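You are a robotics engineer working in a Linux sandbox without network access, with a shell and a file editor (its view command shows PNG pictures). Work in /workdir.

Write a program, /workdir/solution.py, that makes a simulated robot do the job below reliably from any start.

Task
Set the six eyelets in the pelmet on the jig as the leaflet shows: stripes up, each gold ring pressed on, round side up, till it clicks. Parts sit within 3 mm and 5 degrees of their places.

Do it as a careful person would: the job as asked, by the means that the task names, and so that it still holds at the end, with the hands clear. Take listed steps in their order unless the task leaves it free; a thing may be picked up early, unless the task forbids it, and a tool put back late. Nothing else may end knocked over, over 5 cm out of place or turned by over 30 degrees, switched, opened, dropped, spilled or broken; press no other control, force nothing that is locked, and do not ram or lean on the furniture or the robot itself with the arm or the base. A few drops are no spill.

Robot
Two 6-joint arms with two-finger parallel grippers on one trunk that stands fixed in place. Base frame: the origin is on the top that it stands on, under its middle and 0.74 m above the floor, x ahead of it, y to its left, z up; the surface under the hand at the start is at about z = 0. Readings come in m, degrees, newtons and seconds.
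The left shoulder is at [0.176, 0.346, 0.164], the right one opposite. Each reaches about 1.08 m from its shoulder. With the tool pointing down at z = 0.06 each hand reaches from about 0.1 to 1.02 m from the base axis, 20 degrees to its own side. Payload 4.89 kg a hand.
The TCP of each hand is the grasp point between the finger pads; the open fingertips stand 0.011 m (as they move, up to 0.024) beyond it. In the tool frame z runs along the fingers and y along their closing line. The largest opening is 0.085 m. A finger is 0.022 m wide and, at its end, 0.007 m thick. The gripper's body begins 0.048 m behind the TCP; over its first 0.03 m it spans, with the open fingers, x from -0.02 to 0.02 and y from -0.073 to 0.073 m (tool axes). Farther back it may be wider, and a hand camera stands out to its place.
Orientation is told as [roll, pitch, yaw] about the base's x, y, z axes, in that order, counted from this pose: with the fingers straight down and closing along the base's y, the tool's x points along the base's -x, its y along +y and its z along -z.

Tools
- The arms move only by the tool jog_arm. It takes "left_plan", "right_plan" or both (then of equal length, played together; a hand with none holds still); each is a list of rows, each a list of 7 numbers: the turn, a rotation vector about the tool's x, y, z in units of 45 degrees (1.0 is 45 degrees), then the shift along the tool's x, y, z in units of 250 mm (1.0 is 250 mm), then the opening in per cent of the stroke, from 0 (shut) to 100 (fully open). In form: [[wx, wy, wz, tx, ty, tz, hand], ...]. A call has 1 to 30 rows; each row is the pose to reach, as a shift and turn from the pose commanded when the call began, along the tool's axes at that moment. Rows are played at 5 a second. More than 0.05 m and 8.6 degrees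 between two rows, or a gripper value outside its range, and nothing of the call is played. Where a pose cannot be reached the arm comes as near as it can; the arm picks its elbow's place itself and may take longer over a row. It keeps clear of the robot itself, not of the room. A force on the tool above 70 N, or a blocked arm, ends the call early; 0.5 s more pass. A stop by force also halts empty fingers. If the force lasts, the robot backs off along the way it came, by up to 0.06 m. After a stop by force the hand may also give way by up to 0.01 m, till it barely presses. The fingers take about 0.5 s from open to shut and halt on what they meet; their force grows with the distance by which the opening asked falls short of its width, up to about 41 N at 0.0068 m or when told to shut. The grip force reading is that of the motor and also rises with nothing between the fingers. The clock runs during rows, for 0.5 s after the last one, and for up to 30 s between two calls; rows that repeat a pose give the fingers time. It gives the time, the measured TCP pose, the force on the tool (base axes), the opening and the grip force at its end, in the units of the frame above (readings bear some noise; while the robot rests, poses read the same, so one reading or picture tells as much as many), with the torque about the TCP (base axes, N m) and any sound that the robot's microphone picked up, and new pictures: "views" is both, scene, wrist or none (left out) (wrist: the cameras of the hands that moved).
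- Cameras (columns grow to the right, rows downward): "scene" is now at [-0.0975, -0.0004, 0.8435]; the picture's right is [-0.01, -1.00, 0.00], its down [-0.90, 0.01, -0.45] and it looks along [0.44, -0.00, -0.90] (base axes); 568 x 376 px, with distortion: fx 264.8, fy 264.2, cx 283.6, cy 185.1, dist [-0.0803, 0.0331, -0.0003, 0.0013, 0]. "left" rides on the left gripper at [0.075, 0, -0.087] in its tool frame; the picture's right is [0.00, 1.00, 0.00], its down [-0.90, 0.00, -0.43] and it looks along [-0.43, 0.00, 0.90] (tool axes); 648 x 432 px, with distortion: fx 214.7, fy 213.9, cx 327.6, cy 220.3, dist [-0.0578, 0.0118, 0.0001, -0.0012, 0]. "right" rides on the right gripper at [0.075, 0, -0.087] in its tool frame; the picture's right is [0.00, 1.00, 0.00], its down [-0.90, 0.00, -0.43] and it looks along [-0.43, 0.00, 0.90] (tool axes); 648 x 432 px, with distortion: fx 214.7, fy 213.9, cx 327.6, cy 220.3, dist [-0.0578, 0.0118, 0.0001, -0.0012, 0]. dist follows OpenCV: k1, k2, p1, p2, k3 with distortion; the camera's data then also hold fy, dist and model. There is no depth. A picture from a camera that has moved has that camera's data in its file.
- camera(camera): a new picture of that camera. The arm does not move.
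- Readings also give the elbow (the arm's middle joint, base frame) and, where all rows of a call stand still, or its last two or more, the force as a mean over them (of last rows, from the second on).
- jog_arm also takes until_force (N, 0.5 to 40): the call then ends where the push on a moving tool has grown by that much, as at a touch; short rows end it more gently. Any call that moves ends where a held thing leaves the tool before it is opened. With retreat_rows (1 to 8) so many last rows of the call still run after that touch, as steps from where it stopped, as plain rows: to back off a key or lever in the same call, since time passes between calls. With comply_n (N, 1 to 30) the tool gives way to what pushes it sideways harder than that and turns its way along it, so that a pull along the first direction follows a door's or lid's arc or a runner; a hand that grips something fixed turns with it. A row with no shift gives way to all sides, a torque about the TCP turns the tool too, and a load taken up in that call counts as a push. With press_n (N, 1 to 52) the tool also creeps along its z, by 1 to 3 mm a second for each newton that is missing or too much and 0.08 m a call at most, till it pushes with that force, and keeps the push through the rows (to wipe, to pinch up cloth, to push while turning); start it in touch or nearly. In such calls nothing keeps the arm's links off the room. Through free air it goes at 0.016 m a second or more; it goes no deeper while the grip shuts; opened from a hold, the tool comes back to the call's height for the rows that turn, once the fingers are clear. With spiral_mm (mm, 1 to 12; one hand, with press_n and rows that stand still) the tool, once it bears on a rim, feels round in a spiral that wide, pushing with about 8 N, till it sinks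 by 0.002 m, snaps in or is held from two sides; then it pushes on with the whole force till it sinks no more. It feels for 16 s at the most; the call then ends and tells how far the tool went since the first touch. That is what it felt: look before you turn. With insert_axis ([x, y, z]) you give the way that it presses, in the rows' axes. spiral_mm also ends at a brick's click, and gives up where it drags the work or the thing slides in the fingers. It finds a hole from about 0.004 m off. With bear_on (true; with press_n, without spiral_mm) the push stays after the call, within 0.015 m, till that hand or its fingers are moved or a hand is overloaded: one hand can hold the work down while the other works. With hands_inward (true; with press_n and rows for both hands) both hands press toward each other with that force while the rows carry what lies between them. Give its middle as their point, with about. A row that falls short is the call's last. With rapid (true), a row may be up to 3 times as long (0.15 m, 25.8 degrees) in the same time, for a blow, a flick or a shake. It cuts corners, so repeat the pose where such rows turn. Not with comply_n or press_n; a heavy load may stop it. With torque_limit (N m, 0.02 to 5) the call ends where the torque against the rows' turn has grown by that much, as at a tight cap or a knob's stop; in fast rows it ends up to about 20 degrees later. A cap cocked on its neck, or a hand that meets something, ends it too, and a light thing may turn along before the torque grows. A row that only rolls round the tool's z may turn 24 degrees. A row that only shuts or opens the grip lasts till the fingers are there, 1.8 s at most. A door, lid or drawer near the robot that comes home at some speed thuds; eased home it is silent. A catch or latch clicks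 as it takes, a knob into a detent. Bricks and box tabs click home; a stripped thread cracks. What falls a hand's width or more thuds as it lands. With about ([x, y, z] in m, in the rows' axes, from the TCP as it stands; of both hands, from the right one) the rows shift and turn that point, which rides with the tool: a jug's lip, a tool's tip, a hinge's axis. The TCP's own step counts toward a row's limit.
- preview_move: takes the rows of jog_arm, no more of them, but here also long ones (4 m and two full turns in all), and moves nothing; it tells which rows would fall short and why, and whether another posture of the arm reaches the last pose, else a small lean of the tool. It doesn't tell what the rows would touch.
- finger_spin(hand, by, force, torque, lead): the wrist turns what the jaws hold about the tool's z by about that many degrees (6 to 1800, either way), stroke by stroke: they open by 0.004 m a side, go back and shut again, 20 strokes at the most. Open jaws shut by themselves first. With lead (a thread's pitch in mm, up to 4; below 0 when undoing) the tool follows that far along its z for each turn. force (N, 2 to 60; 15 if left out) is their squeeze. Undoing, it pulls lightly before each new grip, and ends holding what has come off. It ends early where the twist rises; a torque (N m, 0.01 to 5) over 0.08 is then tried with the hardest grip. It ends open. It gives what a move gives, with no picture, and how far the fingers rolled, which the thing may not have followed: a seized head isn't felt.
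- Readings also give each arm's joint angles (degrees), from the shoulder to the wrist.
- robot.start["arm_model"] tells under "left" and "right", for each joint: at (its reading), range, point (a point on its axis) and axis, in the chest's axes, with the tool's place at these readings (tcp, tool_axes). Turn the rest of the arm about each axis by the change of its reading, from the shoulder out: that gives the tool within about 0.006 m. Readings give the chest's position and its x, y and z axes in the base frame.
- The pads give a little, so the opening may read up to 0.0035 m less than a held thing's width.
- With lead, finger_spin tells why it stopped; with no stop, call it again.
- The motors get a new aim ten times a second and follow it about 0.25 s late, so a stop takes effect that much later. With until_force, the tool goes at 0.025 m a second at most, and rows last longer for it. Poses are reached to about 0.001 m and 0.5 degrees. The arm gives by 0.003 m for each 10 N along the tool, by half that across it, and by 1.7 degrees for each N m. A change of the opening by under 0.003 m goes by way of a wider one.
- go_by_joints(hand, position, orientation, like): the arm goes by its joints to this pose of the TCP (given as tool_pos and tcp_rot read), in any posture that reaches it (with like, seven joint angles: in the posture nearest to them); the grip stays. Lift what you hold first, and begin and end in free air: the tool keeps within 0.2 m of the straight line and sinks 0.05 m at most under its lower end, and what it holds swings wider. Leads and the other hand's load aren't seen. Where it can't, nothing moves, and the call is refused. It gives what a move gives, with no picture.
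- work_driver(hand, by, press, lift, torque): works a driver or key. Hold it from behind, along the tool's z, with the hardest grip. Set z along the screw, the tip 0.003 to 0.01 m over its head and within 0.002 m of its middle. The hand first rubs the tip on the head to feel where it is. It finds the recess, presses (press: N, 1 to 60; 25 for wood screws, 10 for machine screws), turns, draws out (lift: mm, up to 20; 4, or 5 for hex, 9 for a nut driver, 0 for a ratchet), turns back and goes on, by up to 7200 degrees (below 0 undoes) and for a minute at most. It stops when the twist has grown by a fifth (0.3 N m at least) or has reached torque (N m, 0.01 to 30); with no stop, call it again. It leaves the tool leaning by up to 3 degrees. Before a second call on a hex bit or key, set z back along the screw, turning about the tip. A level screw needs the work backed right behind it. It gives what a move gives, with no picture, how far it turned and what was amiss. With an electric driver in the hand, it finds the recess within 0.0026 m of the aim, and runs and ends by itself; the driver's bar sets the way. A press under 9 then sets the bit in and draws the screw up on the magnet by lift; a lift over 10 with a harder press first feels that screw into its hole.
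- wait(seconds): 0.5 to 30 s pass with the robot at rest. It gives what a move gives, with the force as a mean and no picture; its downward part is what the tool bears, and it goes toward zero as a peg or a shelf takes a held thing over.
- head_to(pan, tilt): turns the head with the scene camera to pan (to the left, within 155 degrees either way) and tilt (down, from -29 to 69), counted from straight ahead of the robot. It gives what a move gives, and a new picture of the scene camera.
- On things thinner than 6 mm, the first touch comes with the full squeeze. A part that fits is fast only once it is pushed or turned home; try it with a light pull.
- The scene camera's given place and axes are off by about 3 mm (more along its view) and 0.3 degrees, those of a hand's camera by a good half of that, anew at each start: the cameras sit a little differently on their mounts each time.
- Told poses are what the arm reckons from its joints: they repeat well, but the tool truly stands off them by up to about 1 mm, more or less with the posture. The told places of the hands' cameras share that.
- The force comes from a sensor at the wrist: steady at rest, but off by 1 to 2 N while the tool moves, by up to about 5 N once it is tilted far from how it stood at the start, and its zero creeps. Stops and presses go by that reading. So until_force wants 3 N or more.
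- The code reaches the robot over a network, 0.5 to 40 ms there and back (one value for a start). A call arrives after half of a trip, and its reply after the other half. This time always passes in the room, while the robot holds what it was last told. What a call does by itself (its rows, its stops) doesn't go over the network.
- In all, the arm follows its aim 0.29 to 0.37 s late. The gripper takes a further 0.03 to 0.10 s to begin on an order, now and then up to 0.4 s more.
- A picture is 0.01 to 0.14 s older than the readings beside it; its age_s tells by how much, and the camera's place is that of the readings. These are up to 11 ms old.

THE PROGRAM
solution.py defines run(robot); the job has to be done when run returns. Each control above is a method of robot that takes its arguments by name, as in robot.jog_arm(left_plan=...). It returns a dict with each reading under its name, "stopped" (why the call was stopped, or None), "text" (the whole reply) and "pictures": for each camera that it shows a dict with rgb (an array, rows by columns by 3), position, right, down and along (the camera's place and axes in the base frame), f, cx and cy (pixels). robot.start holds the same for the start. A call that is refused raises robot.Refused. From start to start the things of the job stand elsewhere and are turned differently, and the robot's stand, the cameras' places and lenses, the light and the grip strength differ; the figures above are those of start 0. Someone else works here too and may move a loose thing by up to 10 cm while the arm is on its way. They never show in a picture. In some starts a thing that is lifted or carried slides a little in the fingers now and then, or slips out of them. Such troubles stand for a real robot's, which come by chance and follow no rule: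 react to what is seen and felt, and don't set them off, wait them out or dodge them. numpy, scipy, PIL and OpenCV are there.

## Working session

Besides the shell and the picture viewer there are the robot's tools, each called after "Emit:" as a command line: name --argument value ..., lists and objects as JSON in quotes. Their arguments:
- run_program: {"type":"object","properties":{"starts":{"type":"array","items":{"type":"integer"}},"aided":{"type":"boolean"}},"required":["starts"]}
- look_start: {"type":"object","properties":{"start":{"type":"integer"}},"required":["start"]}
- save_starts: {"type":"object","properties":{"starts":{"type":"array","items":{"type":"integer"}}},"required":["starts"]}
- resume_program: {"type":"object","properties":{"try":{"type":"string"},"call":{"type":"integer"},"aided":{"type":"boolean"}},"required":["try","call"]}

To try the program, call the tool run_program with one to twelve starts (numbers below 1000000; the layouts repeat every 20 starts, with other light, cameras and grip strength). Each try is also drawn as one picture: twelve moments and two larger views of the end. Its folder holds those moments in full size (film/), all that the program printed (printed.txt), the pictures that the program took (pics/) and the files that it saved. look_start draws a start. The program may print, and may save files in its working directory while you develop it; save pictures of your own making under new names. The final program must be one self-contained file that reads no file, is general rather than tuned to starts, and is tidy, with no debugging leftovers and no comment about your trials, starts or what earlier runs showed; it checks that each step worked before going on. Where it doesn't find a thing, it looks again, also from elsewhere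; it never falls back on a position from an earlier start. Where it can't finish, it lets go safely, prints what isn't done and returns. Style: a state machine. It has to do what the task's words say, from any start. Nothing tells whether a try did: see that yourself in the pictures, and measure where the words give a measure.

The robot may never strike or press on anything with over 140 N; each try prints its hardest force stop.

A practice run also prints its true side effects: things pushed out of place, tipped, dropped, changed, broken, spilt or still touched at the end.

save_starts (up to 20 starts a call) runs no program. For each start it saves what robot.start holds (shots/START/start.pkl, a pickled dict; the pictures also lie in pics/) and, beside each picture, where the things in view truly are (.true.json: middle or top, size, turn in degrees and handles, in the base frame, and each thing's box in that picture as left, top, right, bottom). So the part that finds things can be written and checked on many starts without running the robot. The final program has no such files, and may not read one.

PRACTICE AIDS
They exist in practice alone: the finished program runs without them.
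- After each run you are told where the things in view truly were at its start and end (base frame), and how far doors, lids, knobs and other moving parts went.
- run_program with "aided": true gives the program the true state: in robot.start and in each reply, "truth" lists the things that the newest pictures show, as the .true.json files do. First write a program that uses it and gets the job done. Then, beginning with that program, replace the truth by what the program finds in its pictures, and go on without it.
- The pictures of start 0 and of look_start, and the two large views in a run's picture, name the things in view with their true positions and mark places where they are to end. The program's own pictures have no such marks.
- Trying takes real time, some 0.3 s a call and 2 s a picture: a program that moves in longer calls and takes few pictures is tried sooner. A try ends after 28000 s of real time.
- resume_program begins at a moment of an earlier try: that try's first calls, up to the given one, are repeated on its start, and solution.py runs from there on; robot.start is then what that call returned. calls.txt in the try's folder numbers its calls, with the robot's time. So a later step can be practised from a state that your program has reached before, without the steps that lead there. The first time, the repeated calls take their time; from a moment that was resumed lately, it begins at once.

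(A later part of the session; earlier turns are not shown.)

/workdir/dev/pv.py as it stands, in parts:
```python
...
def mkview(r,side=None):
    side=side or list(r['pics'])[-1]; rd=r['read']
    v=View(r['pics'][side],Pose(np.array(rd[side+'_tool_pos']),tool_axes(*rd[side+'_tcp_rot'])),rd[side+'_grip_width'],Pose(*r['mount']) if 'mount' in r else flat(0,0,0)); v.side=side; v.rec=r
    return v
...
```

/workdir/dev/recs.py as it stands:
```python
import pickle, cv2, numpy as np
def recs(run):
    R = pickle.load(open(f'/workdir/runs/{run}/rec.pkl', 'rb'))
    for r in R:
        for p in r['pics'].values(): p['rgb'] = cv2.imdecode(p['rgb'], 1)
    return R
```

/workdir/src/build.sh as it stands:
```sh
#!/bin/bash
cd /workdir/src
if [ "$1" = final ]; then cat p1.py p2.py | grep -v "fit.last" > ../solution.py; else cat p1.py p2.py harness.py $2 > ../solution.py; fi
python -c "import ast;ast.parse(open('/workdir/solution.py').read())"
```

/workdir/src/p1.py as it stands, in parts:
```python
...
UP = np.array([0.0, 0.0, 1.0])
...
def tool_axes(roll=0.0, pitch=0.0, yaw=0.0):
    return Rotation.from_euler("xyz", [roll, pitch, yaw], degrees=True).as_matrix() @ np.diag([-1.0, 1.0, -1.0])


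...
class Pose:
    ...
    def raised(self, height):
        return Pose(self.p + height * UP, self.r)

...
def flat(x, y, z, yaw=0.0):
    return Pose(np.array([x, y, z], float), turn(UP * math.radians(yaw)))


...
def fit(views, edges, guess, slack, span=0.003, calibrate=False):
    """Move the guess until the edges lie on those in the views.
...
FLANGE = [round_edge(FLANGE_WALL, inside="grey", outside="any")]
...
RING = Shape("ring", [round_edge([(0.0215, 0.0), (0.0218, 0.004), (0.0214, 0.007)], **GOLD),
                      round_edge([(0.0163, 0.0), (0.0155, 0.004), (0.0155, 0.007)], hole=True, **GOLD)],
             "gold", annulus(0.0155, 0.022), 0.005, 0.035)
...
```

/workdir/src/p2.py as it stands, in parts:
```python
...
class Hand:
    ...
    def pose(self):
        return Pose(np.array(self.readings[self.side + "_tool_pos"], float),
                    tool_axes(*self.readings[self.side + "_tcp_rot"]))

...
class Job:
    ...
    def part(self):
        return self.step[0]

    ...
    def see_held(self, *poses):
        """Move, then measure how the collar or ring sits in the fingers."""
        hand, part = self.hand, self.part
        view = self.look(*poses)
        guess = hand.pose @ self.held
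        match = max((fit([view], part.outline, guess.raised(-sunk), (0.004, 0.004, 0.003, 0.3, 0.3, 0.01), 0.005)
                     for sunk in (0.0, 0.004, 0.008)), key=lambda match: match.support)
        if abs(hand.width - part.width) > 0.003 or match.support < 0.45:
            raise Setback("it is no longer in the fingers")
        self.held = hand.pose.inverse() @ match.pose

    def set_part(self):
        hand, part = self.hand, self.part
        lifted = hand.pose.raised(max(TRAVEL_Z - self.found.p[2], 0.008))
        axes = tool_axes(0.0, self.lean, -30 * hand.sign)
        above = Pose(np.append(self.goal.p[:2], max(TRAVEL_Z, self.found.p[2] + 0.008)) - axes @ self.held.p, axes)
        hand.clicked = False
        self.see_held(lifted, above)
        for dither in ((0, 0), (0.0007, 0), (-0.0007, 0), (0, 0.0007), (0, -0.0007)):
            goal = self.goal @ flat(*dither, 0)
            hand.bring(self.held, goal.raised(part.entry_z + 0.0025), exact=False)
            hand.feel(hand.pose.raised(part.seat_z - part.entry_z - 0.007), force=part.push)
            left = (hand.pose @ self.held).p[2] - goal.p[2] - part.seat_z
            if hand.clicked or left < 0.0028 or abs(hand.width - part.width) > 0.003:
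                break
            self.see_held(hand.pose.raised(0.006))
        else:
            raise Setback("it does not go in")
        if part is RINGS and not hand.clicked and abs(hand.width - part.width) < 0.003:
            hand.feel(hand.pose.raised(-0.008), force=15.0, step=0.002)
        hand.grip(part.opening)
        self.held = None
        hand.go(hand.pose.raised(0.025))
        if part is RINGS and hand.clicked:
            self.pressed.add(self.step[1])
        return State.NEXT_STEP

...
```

View /tmp/a.png

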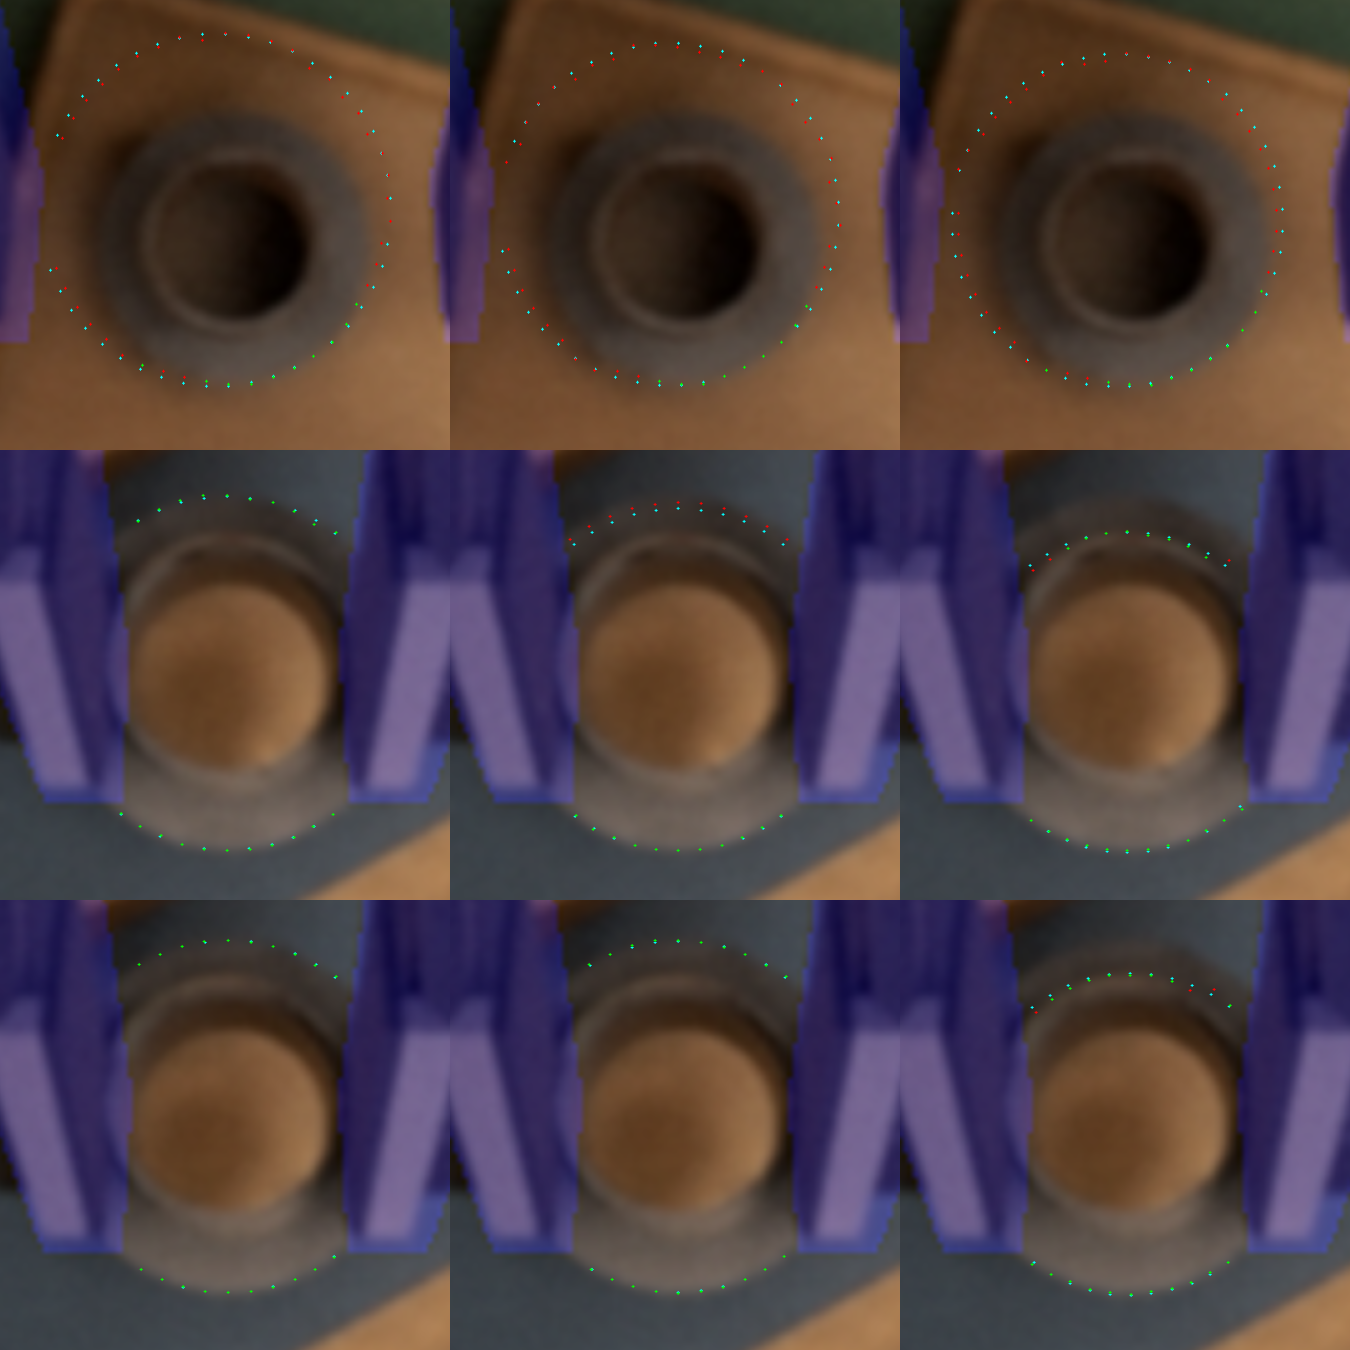

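```bash
cd /workdir/dev; cat > t26.py <<'E'
from pv import *
import glob,os,pickle
from multiprocessing import Pool
def load(run):
    out=[]
    try: R=recs(run)
    except Exception as e: return out
    for k,r in enumerate(R):
        if not r['tag'].startswith('set_part') or not r['truth']: continue
        kind='collar' if 'collar' in r['tag'] else 'ring'
        side='left' if kind=='collar' else 'right'
        if side not in r['pics']: continue
        w=r['read'][side+'_grip_width']
        if abs(w-(0.0295 if kind=='collar' else 0.044))>0.003: continue
        rd=r['read']; tool=Pose(np.array(rd[side+'_tool_pos']),tool_axes(*rd[side+'_tcp_rot']))
        c=[t for t in r['truth'] if t['name'].endswith('eyelet '+kind)]
        if not c: continue
        t=min(c,key=lambda t:np.linalg.norm(np.array(t['centre'])-tool([-0.008,0,0.025])))
        if np.linalg.norm(np.array(t['centre'])-tool([-0.008,0,0.025]))>0.015: continue
        r=dict(r); r['truth']=t; r['kind']=kind; r['id']=(run,k); r['pics']={side:{**r['pics'][side]}}
        out.append(r)
    return out
if __name__=='__main__':
    runs=[os.path.basename(d) for p in('031','034','035','036','045') for d in sorted(glob.glob(f'/workdir/runs/{p}_start*'))]
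    A=sum(Pool(4).map(load,runs),[])
    pickle.dump(A,open('/tmp/held.pkl','wb')); print(len(A),sum(a['kind']=='collar' for a in A))
    for kind,h in (('collar',0.00925),('ring',0.004)):
        L=[]
        for a in A:
            if a['kind']!=kind: continue
            side=list(a['pics'])[0]; rd=a['read']; tool=Pose(np.array(rd[side+'_tool_pos']),tool_axes(*rd[side+'_tcp_rot']))
            lean=rd[side+'_tcp_rot'][1]
            if abs(lean-30)<2: L.append([*((np.array(a['truth']['centre'])-h*UP-tool.p)@flat(0,0,0,rd[side+'_tcp_rot'][2]).r*1e3),a['truth']['tilt']])
        L=np.array(L); print(kind,len(L),'pct',np.percentile(L,[0,2,10,50,90,98,100],axis=0))
E
nproc; python t26.py
```

```text
2
339 180
collar 180 pct [[-19.13  -1.09 -40.35   0.  ]
 [ -9.36  -0.84 -37.5    0.  ]
 [ -6.21  -0.48 -34.95   0.  ]
 [ -5.15   0.01 -34.05   0.  ]
 [ -3.68   0.58 -33.55   1.  ]
 [  2.93   0.78 -32.88   4.  ]
 [  5.2    1.13 -31.35   7.  ]]
ring 157 pct [[-12.97  -0.93 -28.7    0.  ]
 [ -6.19  -0.76 -27.89   0.  ]
 [ -5.73  -0.53 -26.74   0.  ]
 [ -4.26   0.07 -25.6    0.  ]
 [ -2.99   0.47 -24.6    2.  ]
 [  0.06   0.78 -24.     9.  ]
 [  7.59   1.1  -22.9   11.  ]]
```

```bash
cd /workdir/dev; cat > t27.py <<'E'
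from pv import *
import pickle
from multiprocessing import Pool
A=pickle.load(open('/tmp/held.pkl','rb'))
SL=(0.004, 0.004, 0.003, 0.3, 0.3, 0.01)
def one(i):
    a=A[i]; rng=np.random.default_rng(i); side=list(a['pics'])[0]; rd=a['read']
    if abs(rd[side+'_tcp_rot'][1]-30)>2: return None
    v=mkview(a); col=a['kind']=='collar'; edges=FLANGE if col else RING.edges
    true=np.array(a['truth']['centre'])-(0.00925 if col else 0.004)*UP
    H=flat(0,0,0,rd[side+'_tcp_rot'][2]).r
    out=[]
    for _ in range(4):
        g=flat(*(v.tool.p+H@(np.array([-5.2,0,-34] if col else [-4.3,0,-25.6])+[rng.normal()*1.0,0,rng.uniform(-3.5,2)])*1e-3))
        F={s:fit([v],edges,g.raised(-s*1e-3),SL,0.005) for s in (-3,0,3,4,6,8)}
        def pick(seeds,lim=1,pen=0):
            ms=[F[s] for s in seeds if F[s].pose.p[2]>g.p[2]-lim] or [F[0]]
            return max(ms,key=lambda m:m.support-pen*abs(m.pose.p[2]-g.p[2]))
        ms=[pick((0,4,8)),pick((-3,0,3,6)),pick((-3,0,3,6),pen=20),pick((-3,0,3,6),0.008),pick((-3,0,4,8),pen=20)]
        out.append([[*((m.pose.p-true)*1e3),m.support] for m in ms])
    return col,a['id'],a['truth']['tilt'],(true-v.tool.p)@H*1e3,np.array(out)
if __name__=='__main__':
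    R=[r for r in Pool(2).map(one,range(len(A))) if r]
    pickle.dump(R,open('/tmp/heldres.pkl','wb'))
    for col in (True,False):
        E=np.concatenate([r[4] for r in R if r[0]==col])
        bad=(abs(E[...,2])>4.5)|(np.hypot(E[...,0],E[...,1])>2.2)
        print('collar' if col else 'ring',len(E),'bad',bad.sum(0),'low support',(E[...,3]<0.45).sum(0))
        for r in R:
            e=r[4]; b=((abs(e[...,2])>4.5)|(np.hypot(e[...,0],e[...,1])>2.2))
            if r[0]==col and b[:,1:].any(): print(r[1],r[2],r[3],b.sum(0),e[b[:,1:].any(1)][0][2])
E
time python t27.py
```

```text
collar 720 bad [48 35 31 35 31] low support [6 6 6 6 6]
('035_start118', 13) 1 [-10.44   0.07 -34.15] [4 4 0 4 0] [ 0.42 -0.46 -0.08  0.96]
('035_start124', 13) 0 [  4.4   -0.24 -34.55] [4 4 4 4 4] [-6.52  5.13  0.    0.55]
('035_start124', 14) 0 [  5.2   -0.01 -34.45] [4 4 4 4 4] [-7.79  5.48  2.2   0.6 ]
('035_start124', 15) 0 [  4.86  -0.43 -34.45] [4 4 4 4 4] [-9.1   6.35 -3.25  0.62]
('035_start124', 25) 1 [-12.35   0.65 -33.75] [4 3 3 3 3] [ 5.57 -5.64  3.51  0.43]
('035_start124', 49) 0 [  2.35   0.32 -33.65] [4 3 3 3 3] [-6.23  4.4   0.11  0.43]
('035_start125', 45) 0 [  2.75   0.43 -33.65] [4 4 4 4 4] [-4.78  3.95 -1.26  0.64]
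('035_start125', 46) 1 [  3.18   0.68 -33.95] [4 4 4 4 4] [-5.58  3.21  0.08  0.65]
('035_start126', 49) 1 [ -1.54   0.28 -34.85] [3 1 1 1 1] [-3.65 -1.14 -1.56  0.57]
('035_start127', 23) 0 [-19.13   0.03 -31.35] [4 4 4 4 4] [ 7.5  -4.28 -6.16  0.6 ]
ring 628 bad [0 0 0 0 0] low support [0 0 0 0 0]
real	0m24.752s
user	0m45.932s
sys	0m2.792s
```

```bash
cd /workdir; python - <<'E'
p='src/p2.py'; s=open(p).read()
old='''        match = max((fit([view], part.outline, guess.raised(-sunk), (0.004, 0.004, 0.003, 0.3, 0.3, 0.01), 0.005)
                     for sunk in (0.0, 0.004, 0.008)), key=lambda match: match.support)
'''
new='''        matches = [fit([view], part.outline, guess.raised(-sunk), (0.004, 0.004, 0.003, 0.3, 0.3, 0.01), 0.005)
                   for sunk in (-0.003, 0.0, 0.003, 0.006)]
        match = max(matches, key=lambda match: match.support - 20 * abs(match.pose.p[2] - guess.p[2]))
'''
assert old in s; s=s.replace(old,new)
old='hand.pose.raised(part.seat_z - part.entry_z - 0.007)'
assert old in s; s=s.replace(old,'hand.pose.raised(part.seat_z - part.entry_z - 0.015)')
open(p,'w').write(s)
E
src/build.sh dev f3.py; cat src/f3.py | head -30
```

```text
def fault(job, tap):
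    """the first grasp at each thing aims beside it"""
    import random
    rnd = random.Random(int(tap.start['left_tool_pos'][0] * 1e4))
    offs = {}
    def off():
        key = job.describe(job.step)
        if job.count('fetch') != 1: return None
        if key not in offs:
            d, a = rnd.choice((0.005, 0.009, 0.014, 0.02, 0.028) if isinstance(job.part, Round) else (0.004, 0.008, 0.015, 0.03, 0.05)), rnd.uniform(0, 6.28)
            offs[key] = np.array([d * math.cos(a), d * math.sin(a), 0]); tap.log.append(f'OFFSET {key} {offs[key] * 1e3}'); print(key, 'off', np.round(offs[key][:2] * 1e3), end=' ; ')
        return offs[key]
    lp = job.loose_parts
    def loose(view, least=0.65):
        r = lp(view, least); o = off()
        return r if o is None else [Pose(p.p + o, p.r) for p in r]
    job.loose_parts = loose
    rs = job.round_side_up
    job.round_side_up = lambda: True if job.count('fetch') == 1 else rs()
    fr = find_row
    def row(view, shape, heights):
        r = fr(view, shape, heights)
        if r is None or shape is JIG or off() is None: return r
        return Pose(r.p + off(), r.r)
    globals()['find_row'] = row
```

Emit:
run_program --starts '[214,132]' --aided true

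```text
start 214: the program ran to its end; ended at 625 s after 366 calls; force stops 0; side effects: none; picture: runs/046_start214/film.png
truly, at the start (base frame, m): buckram strip middle [0.41, 0.235, 0.025], turned -90.0 degrees; striped pelmet middle [0.414, -0.306, 0.026], turned -85.0 degrees; eyelet collar middle [0.23, 0.472, 0.014], turned -96.0 degrees; eyelet collar middle [0.222, 0.399, 0.014], turned -96.0 degrees; eyelet collar middle [0.215, 0.327, 0.014], turned -96.0 degrees; eyelet collar middle [0.301, 0.465, 0.014], turned -96.0 degrees; eyelet collar middle [0.294, 0.392, 0.014], turned -96.0 degrees; eyelet collar middle [0.287, 0.32, 0.014], turned -96.0 degrees; eyelet ring middle [0.217, -0.297, 0.009], turned -98.0 degrees; eyelet ring middle [0.206, -0.369, 0.009], turned -98.0 degrees; eyelet ring middle [0.196, -0.442, 0.009], turned -98.0 degrees; eyelet ring middle [0.288, -0.308, 0.009], turned -98.0 degrees; eyelet ring middle [0.278, -0.38, 0.009], turned -98.0 degrees; eyelet ring middle [0.267, -0.452, 0.009], turned -98.0 degrees; leaflet middle [0.617, -0.036, 0.133], turned -90.0 degrees; buckram rest middle [0.41, 0.235, 0.012], turned -90.0 degrees
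truly, at the end (base frame, m): buckram strip middle [0.271, 0.011, 0.029], turned -90.0 degrees; striped pelmet middle [0.243, 0.011, 0.031], turned -90.0 degrees; eyelet collar middle [0.27, 0.116, 0.029], turned -143.0 degrees; eyelet collar middle [0.27, 0.045, 0.029], turned -109.0 degrees; eyelet collar middle [0.27, -0.094, 0.029], turned -96.0 degrees; eyelet collar middle [0.27, 0.186, 0.029], turned -127.0 degrees; eyelet collar middle [0.27, -0.025, 0.029], turned -104.0 degrees; eyelet collar middle [0.271, -0.165, 0.029], turned -102.0 degrees; eyelet ring middle [0.27, 0.186, 0.037], turned -106.0 degrees; eyelet ring middle [0.27, 0.045, 0.037], turned -70.0 degrees; eyelet ring middle [0.271, -0.165, 0.037], turned -48.0 degrees; eyelet ring middle [0.27, 0.116, 0.037], turned -82.0 degrees; eyelet ring middle [0.27, -0.025, 0.037], turned -83.0 degrees; eyelet ring middle [0.27, -0.094, 0.037], turned -47.0 degrees; pelmet rest middle [0.415, -0.306, 0.012], turned -85.0 degrees; back ring tray middle [0.258, 0.396, 0.005], turned -96.0 degrees
collar 1 off [ 13. -25.] ; call 22 collar 1: the fingers did not close on it
collar 2 off [18.  9.] ; call 46 collar 2: the fingers did not close on it
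collar 3 off [-26.  11.] ; call 70 collar 3: the fingers did not close on it
collar 4 off [-8. 12.] ; call 94 collar 4: the fingers did not close on it
collar 5 off [9. 0.] ; call 118 collar 5: it is no longer in the fingers
collar 6 off [ 3. 28.] ; call 146 collar 6: the fingers did not close on it
strip off [49. -9.] ; call 173 strip: the fingers did not close on it
pelmet off [17. 47.] ; call 201 pelmet: something is in the way of the fingers
ring 6 off [27. -8.] ; call 228 ring 6: the fingers did not close on it
ring 5 off [3. 8.] ; call 253 ring 5: the fingers did not close on it
ring 4 off [9. 0.] ; call 278 ring 4: the fingers did not close on it
ring 3 off [-12.  16.] ; call 302 ring 3: the fingers did not close on it
ring 2 off [ 6. -6.] ; call 326 ring 2: the fingers did not close on it
ring 1 off [-4. -3.] ; END t 624.8 calls 366 finished True {('collar 1', 'fetch'): 2, ('collar 2', 'fetch'): 2, ('collar 3', 'fetch'): 2, ('collar 4', 'fetch'): 2, ('collar 5', 'fetch'): 2, ('collar 6', 'fetch'): 2, ('strip', 'fetch'): 2, ('pelmet', 'fetch'): 2, ('ring 6', 'fetch'): 2, ('ring 5', 'fetch'): 2, ('ring 4', 'fetch'): 2, ('ring 3', 'fetch'): 2, ('ring 2', 'fetch'): 2}

start 132: the program ran to its end; ended at 595 s after 361 calls; force stops 0; side effects: none; picture: runs/046_start132/film.png
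truly, at the start (base frame, m): buckram strip middle [0.405, 0.248, 0.025], turned -89.0 degrees; striped pelmet middle [0.41, -0.242, 0.026], turned -92.0 degrees; eyelet collar middle [0.206, 0.453, 0.014], turned -85.0 degrees; eyelet collar middle [0.213, 0.38, 0.014], turned -85.0 degrees; eyelet collar middle [0.22, 0.307, 0.014], turned -85.0 degrees; eyelet collar middle [0.278, 0.459, 0.014], turned -85.0 degrees; eyelet collar middle [0.284, 0.387, 0.014], turned -85.0 degrees; eyelet collar middle [0.291, 0.314, 0.014], turned -85.0 degrees; eyelet ring middle [0.202, -0.295, 0.009], turned -84.0 degrees; eyelet ring middle [0.209, -0.367, 0.009], turned -84.0 degrees; eyelet ring middle [0.216, -0.44, 0.009], turned -84.0 degrees; eyelet ring middle [0.273, -0.288, 0.009], turned -84.0 degrees; eyelet ring middle [0.28, -0.36, 0.009], turned -84.0 degrees; eyelet ring middle [0.287, -0.433, 0.009], turned -84.0 degrees; leaflet middle [0.61, 0.016, 0.133], turned -93.0 degrees; buckram rest middle [0.405, 0.248, 0.012], turned -89.0 degrees
truly, at the end (base frame, m): buckram strip middle [0.271, 0.011, 0.029], turned -90.0 degrees; striped pelmet middle [0.243, 0.011, 0.031], turned -90.0 degrees; eyelet collar middle [0.27, 0.115, 0.029], turned -128.0 degrees; eyelet collar middle [0.27, -0.025, 0.029], turned -85.0 degrees; eyelet collar middle [0.27, -0.165, 0.029], turned -82.0 degrees; eyelet collar middle [0.27, 0.185, 0.029], turned -145.0 degrees; eyelet collar middle [0.271, 0.045, 0.029], turned -108.0 degrees; eyelet collar middle [0.271, -0.094, 0.029], turned -90.0 degrees; eyelet ring middle [0.27, 0.115, 0.037], turned -95.0 degrees; eyelet ring middle [0.27, -0.025, 0.037], turned -74.0 degrees; eyelet ring middle [0.27, -0.165,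 0.037], turned -48.0 degrees; eyelet ring middle [0.27, 0.185, 0.037], turned -89.0 degrees; eyelet ring middle [0.271, 0.045, 0.037], turned -69.0 degrees; eyelet ring middle [0.271, -0.094, 0.037], turned -52.0 degrees; buckram rest middle [0.405, 0.248, 0.012], turned -89.0 degrees; back ring tray middle [0.249, 0.383, 0.005], turned -85.0 degrees
collar 1 off [-9. 18.] ; call 22 collar 1: the fingers did not close on it
collar 2 off [-19. -21.] ; call 46 collar 2: the fingers did not close on it
collar 3 off [2. 9.] ; call 68 collar 3: the fingers met something on the way down
collar 4 off [5. 8.] ; collar 5 off [-12.  -8.] ; call 106 collar 5: the fingers did not close on it
collar 6 off [-24.  15.] ; call 132 collar 6: the fingers did not close on it
strip off [-3. -2.] ; pelmet off [-6. 14.] ; call 177 pelmet: something is in the way of the fingers
ring 6 off [-20.   4.] ; call 216 ring 6: the fingers did not close on it
ring 5 off [ 2. 14.] ; call 241 ring 5: the fingers did not close on it
ring 4 off [ 5. -1.] ; ring 3 off [-7. 19.] ; call 290 ring 3: the fingers did not close on it
ring 2 off [-5.  1.] ; ring 1 off [ -6. -12.] ; call 339 ring 1: it does not lie still
END t 594.7 calls 361 finished True {('collar 1', 'fetch'): 2, ('collar 2', 'fetch'): 2, ('collar 3', 'fetch'): 2, ('collar 5', 'fetch'): 2, ('collar 6', ('doubt', 0)): 2, ('collar 6', 'fetch'): 2, ('collar 6', ('doubt', 1)): 2, ('pelmet', 'fetch'): 2, ('ring 6', 'fetch'): 2, ('ring 5', 'fetch'): 2, ('ring 3', 'fetch'): 2, ('ring 1', 'fetch'): 2}
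```

```bash
cd /workdir; grep -h -B1 "FEEL set_part" runs/046_start*/log.txt | grep -v "^--" | sed 's/.*until_force.: \([0-9.]*\).* F\(\[[^]]*\]\) g[0-9.]*/\1 \2/' | paste - - | cut -c1-150 | head -30; src/build.sh final; cp solution.py solution_v3.py; diff solution_v2.py solution.py; grep -c "truth\|pickle\|fit.last" solution.py
```

```text
4.0 [1.5, -0.3, 1.2] 	   FEEL set_part:collar1 [ 0.1 -0.6  0.7] held [-12.7   0.9  32.2] click False
4.0 [1.9, -0.5, 1.1] 	   FEEL set_part:collar2 [ 0.4 -0.   0.2] held [-13.1   0.6  32.9] click False
4.0 [1.8, -0.5, 0.1] 	   FEEL set_part:collar3 [ 0.2 -0.3 -0.6] held [-12.9   0.9  33.4] click False
4.0 [1.4, -0.4, 0.5] 	   FEEL set_part:collar4 [ 0.4 -0.5 -0.4] held [-7.8  0.7 36.1] click False
4.0 [1.1, -0.1, 0.6] 	   FEEL set_part:collar5 [-0.   0.3 -0.1] held [-12.6   0.7  32.8] click False
4.0 [1.7, -0.1, 0.8] 	   FEEL set_part:collar6 [ 0.5 -0.  -0.2] held [-12.2   0.8  32.8] click False
8.0 [-0.6, -0.1, 1.6] ['heard: snap']	   FEEL set_part:ring6 [ 0.4 -0.2 -0.6] held [-11.2   0.6  28. ] click True
8.0 [-1.3, 0.3, 1.4] ['heard: snap']	   FEEL set_part:ring5 [-0.2  0.1 -0.8] held [-9.2  0.1 25.7] click True
8.0 [-1.1, 0.4, 1.8] ['heard: snap']	   FEEL set_part:ring4 [ 0.   0.1 -0.4] held [-5.8  0.5 27.8] click True
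8.0 [-1.2, 0.5, 1.7] ['heard: snap']	   FEEL set_part:ring3 [ 0.2  0.1 -0.5] held [-9.6  0.1 25.2] click True
8.0 [-0.8, 0.6, 1.0] ['heard: snap']	   FEEL set_part:ring2 [-0.1 -0.2 -0.8] held [-13.8   0.3  22.7] click True
8.0 [-0.1, 0.7, 1.7] ['heard: snap']	   FEEL set_part:ring1 [ 0.3  0.3 -1.4] held [-10.    0.3  26.9] click True
4.0 [0.1, 1.3, 1.8] 	   FEEL set_part:collar1 [ 0.4 -0.1 -0.3] held [-13.2  -0.3  32.5] click False
4.0 [-0.1, 2.1, 2.0] 	   FEEL set_part:collar2 [-0.2 -0.5  0.7] held [-12.8  -0.1  32. ] click False
4.0 [-0.8, 2.1, 1.8] 	   FEEL set_part:collar3 [ 0.2 -0.   0.3] held [-12.3  -0.1  32.2] click False
4.0 [-0.3, 1.5, 2.3] 	   FEEL set_part:collar4 [ 0.6 -0.4  0.2] held [-12.5  -0.1  32.3] click False
4.0 [0.1, 1.3, 2.5] 	   FEEL set_part:collar5 [0.3 0.1 0.9] held [-12.3   0.   32. ] click False
4.0 [-0.5, 2.0, 2.6] 	   FEEL set_part:collar6 [ 0.2 -0.4  0.7] held [-12.5  -0.2  32.3] click False
8.0 [1.1, 0.7, 0.6] ['heard: snap']	   FEEL set_part:ring6 [ 0.   0.3 -0.6] held [-8.8  0.1 24.4] click True
8.0 [0.7, 0.7, 0.7] ['heard: snap']	   FEEL set_part:ring5 [ 0.5  0.6 -0.5] held [-11.3   0.3  27.8] click True
8.0 [0.8, 0.6, 0.9] ['heard: snap']	   FEEL set_part:ring4 [ 0.5 -0.1 -1.1] held [-10.4  -0.1  26.3] click True
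8.0 [1.3, 1.0, 1.1] ['heard: snap']	   FEEL set_part:ring3 [-0.2  0.2 -0.4] held [-9.6 -0.  24.9] click True
8.0 [1.1, 1.2, 0.8] ['heard: snap']	   FEEL set_part:ring2 [ 0.8  0.7 -1.9] held [-9.3 -0.2 25.8] click True
8.0 [1.0, 1.1, 0.6] ['heard: snap']	   FEEL set_part:ring1 [ 0.1 -0.  -0.5] held [-14.7   0.1  25.8] click True
541c541
< COLLARS = Round(COLLAR, FLANGE, "left", 0.0295, 0.039, 0.0078, 0.005, 0.0, 4.0)
---
> COLLARS = Round(COLLAR, FLANGE, "left", 0.0295, 0.039, 0.0088, 0.005, 0.0, 4.0)
894c894
<             hand.go(hand.pose.raised(0.0012))
---
>             hand.go(hand.pose.raised(0.0018))
922,923c922,924
<         match = max((fit([view], part.outline, guess.raised(-sunk), (0.004, 0.004, 0.003, 0.3, 0.3, 0.01), 0.005)
<                      for sunk in (0.0, 0.004, 0.008)), key=lambda match: match.support)
---
>         matches = [fit([view], part.outline, guess.raised(-sunk), (0.004, 0.004, 0.003, 0.3, 0.3, 0.01), 0.005)
>                    for sunk in (-0.003, 0.0, 0.003, 0.006)]
>         match = max(matches, key=lambda match: match.support - 20 * abs(match.pose.p[2] - guess.p[2]))
938c939
<             hand.feel(hand.pose.raised(part.seat_z - part.entry_z - 0.007), force=part.push)
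---
>             hand.feel(hand.pose.raised(part.seat_z - part.entry_z - 0.015), force=part.push)
0
```

```bash
cd /workdir; cmp solution.py solution_v3.py && echo same; wc -l solution.py; ls runs | tail -5
```

```text
same
1117 solution.py
045_start206
045_start214
045_start218
046_start132
046_start214
```

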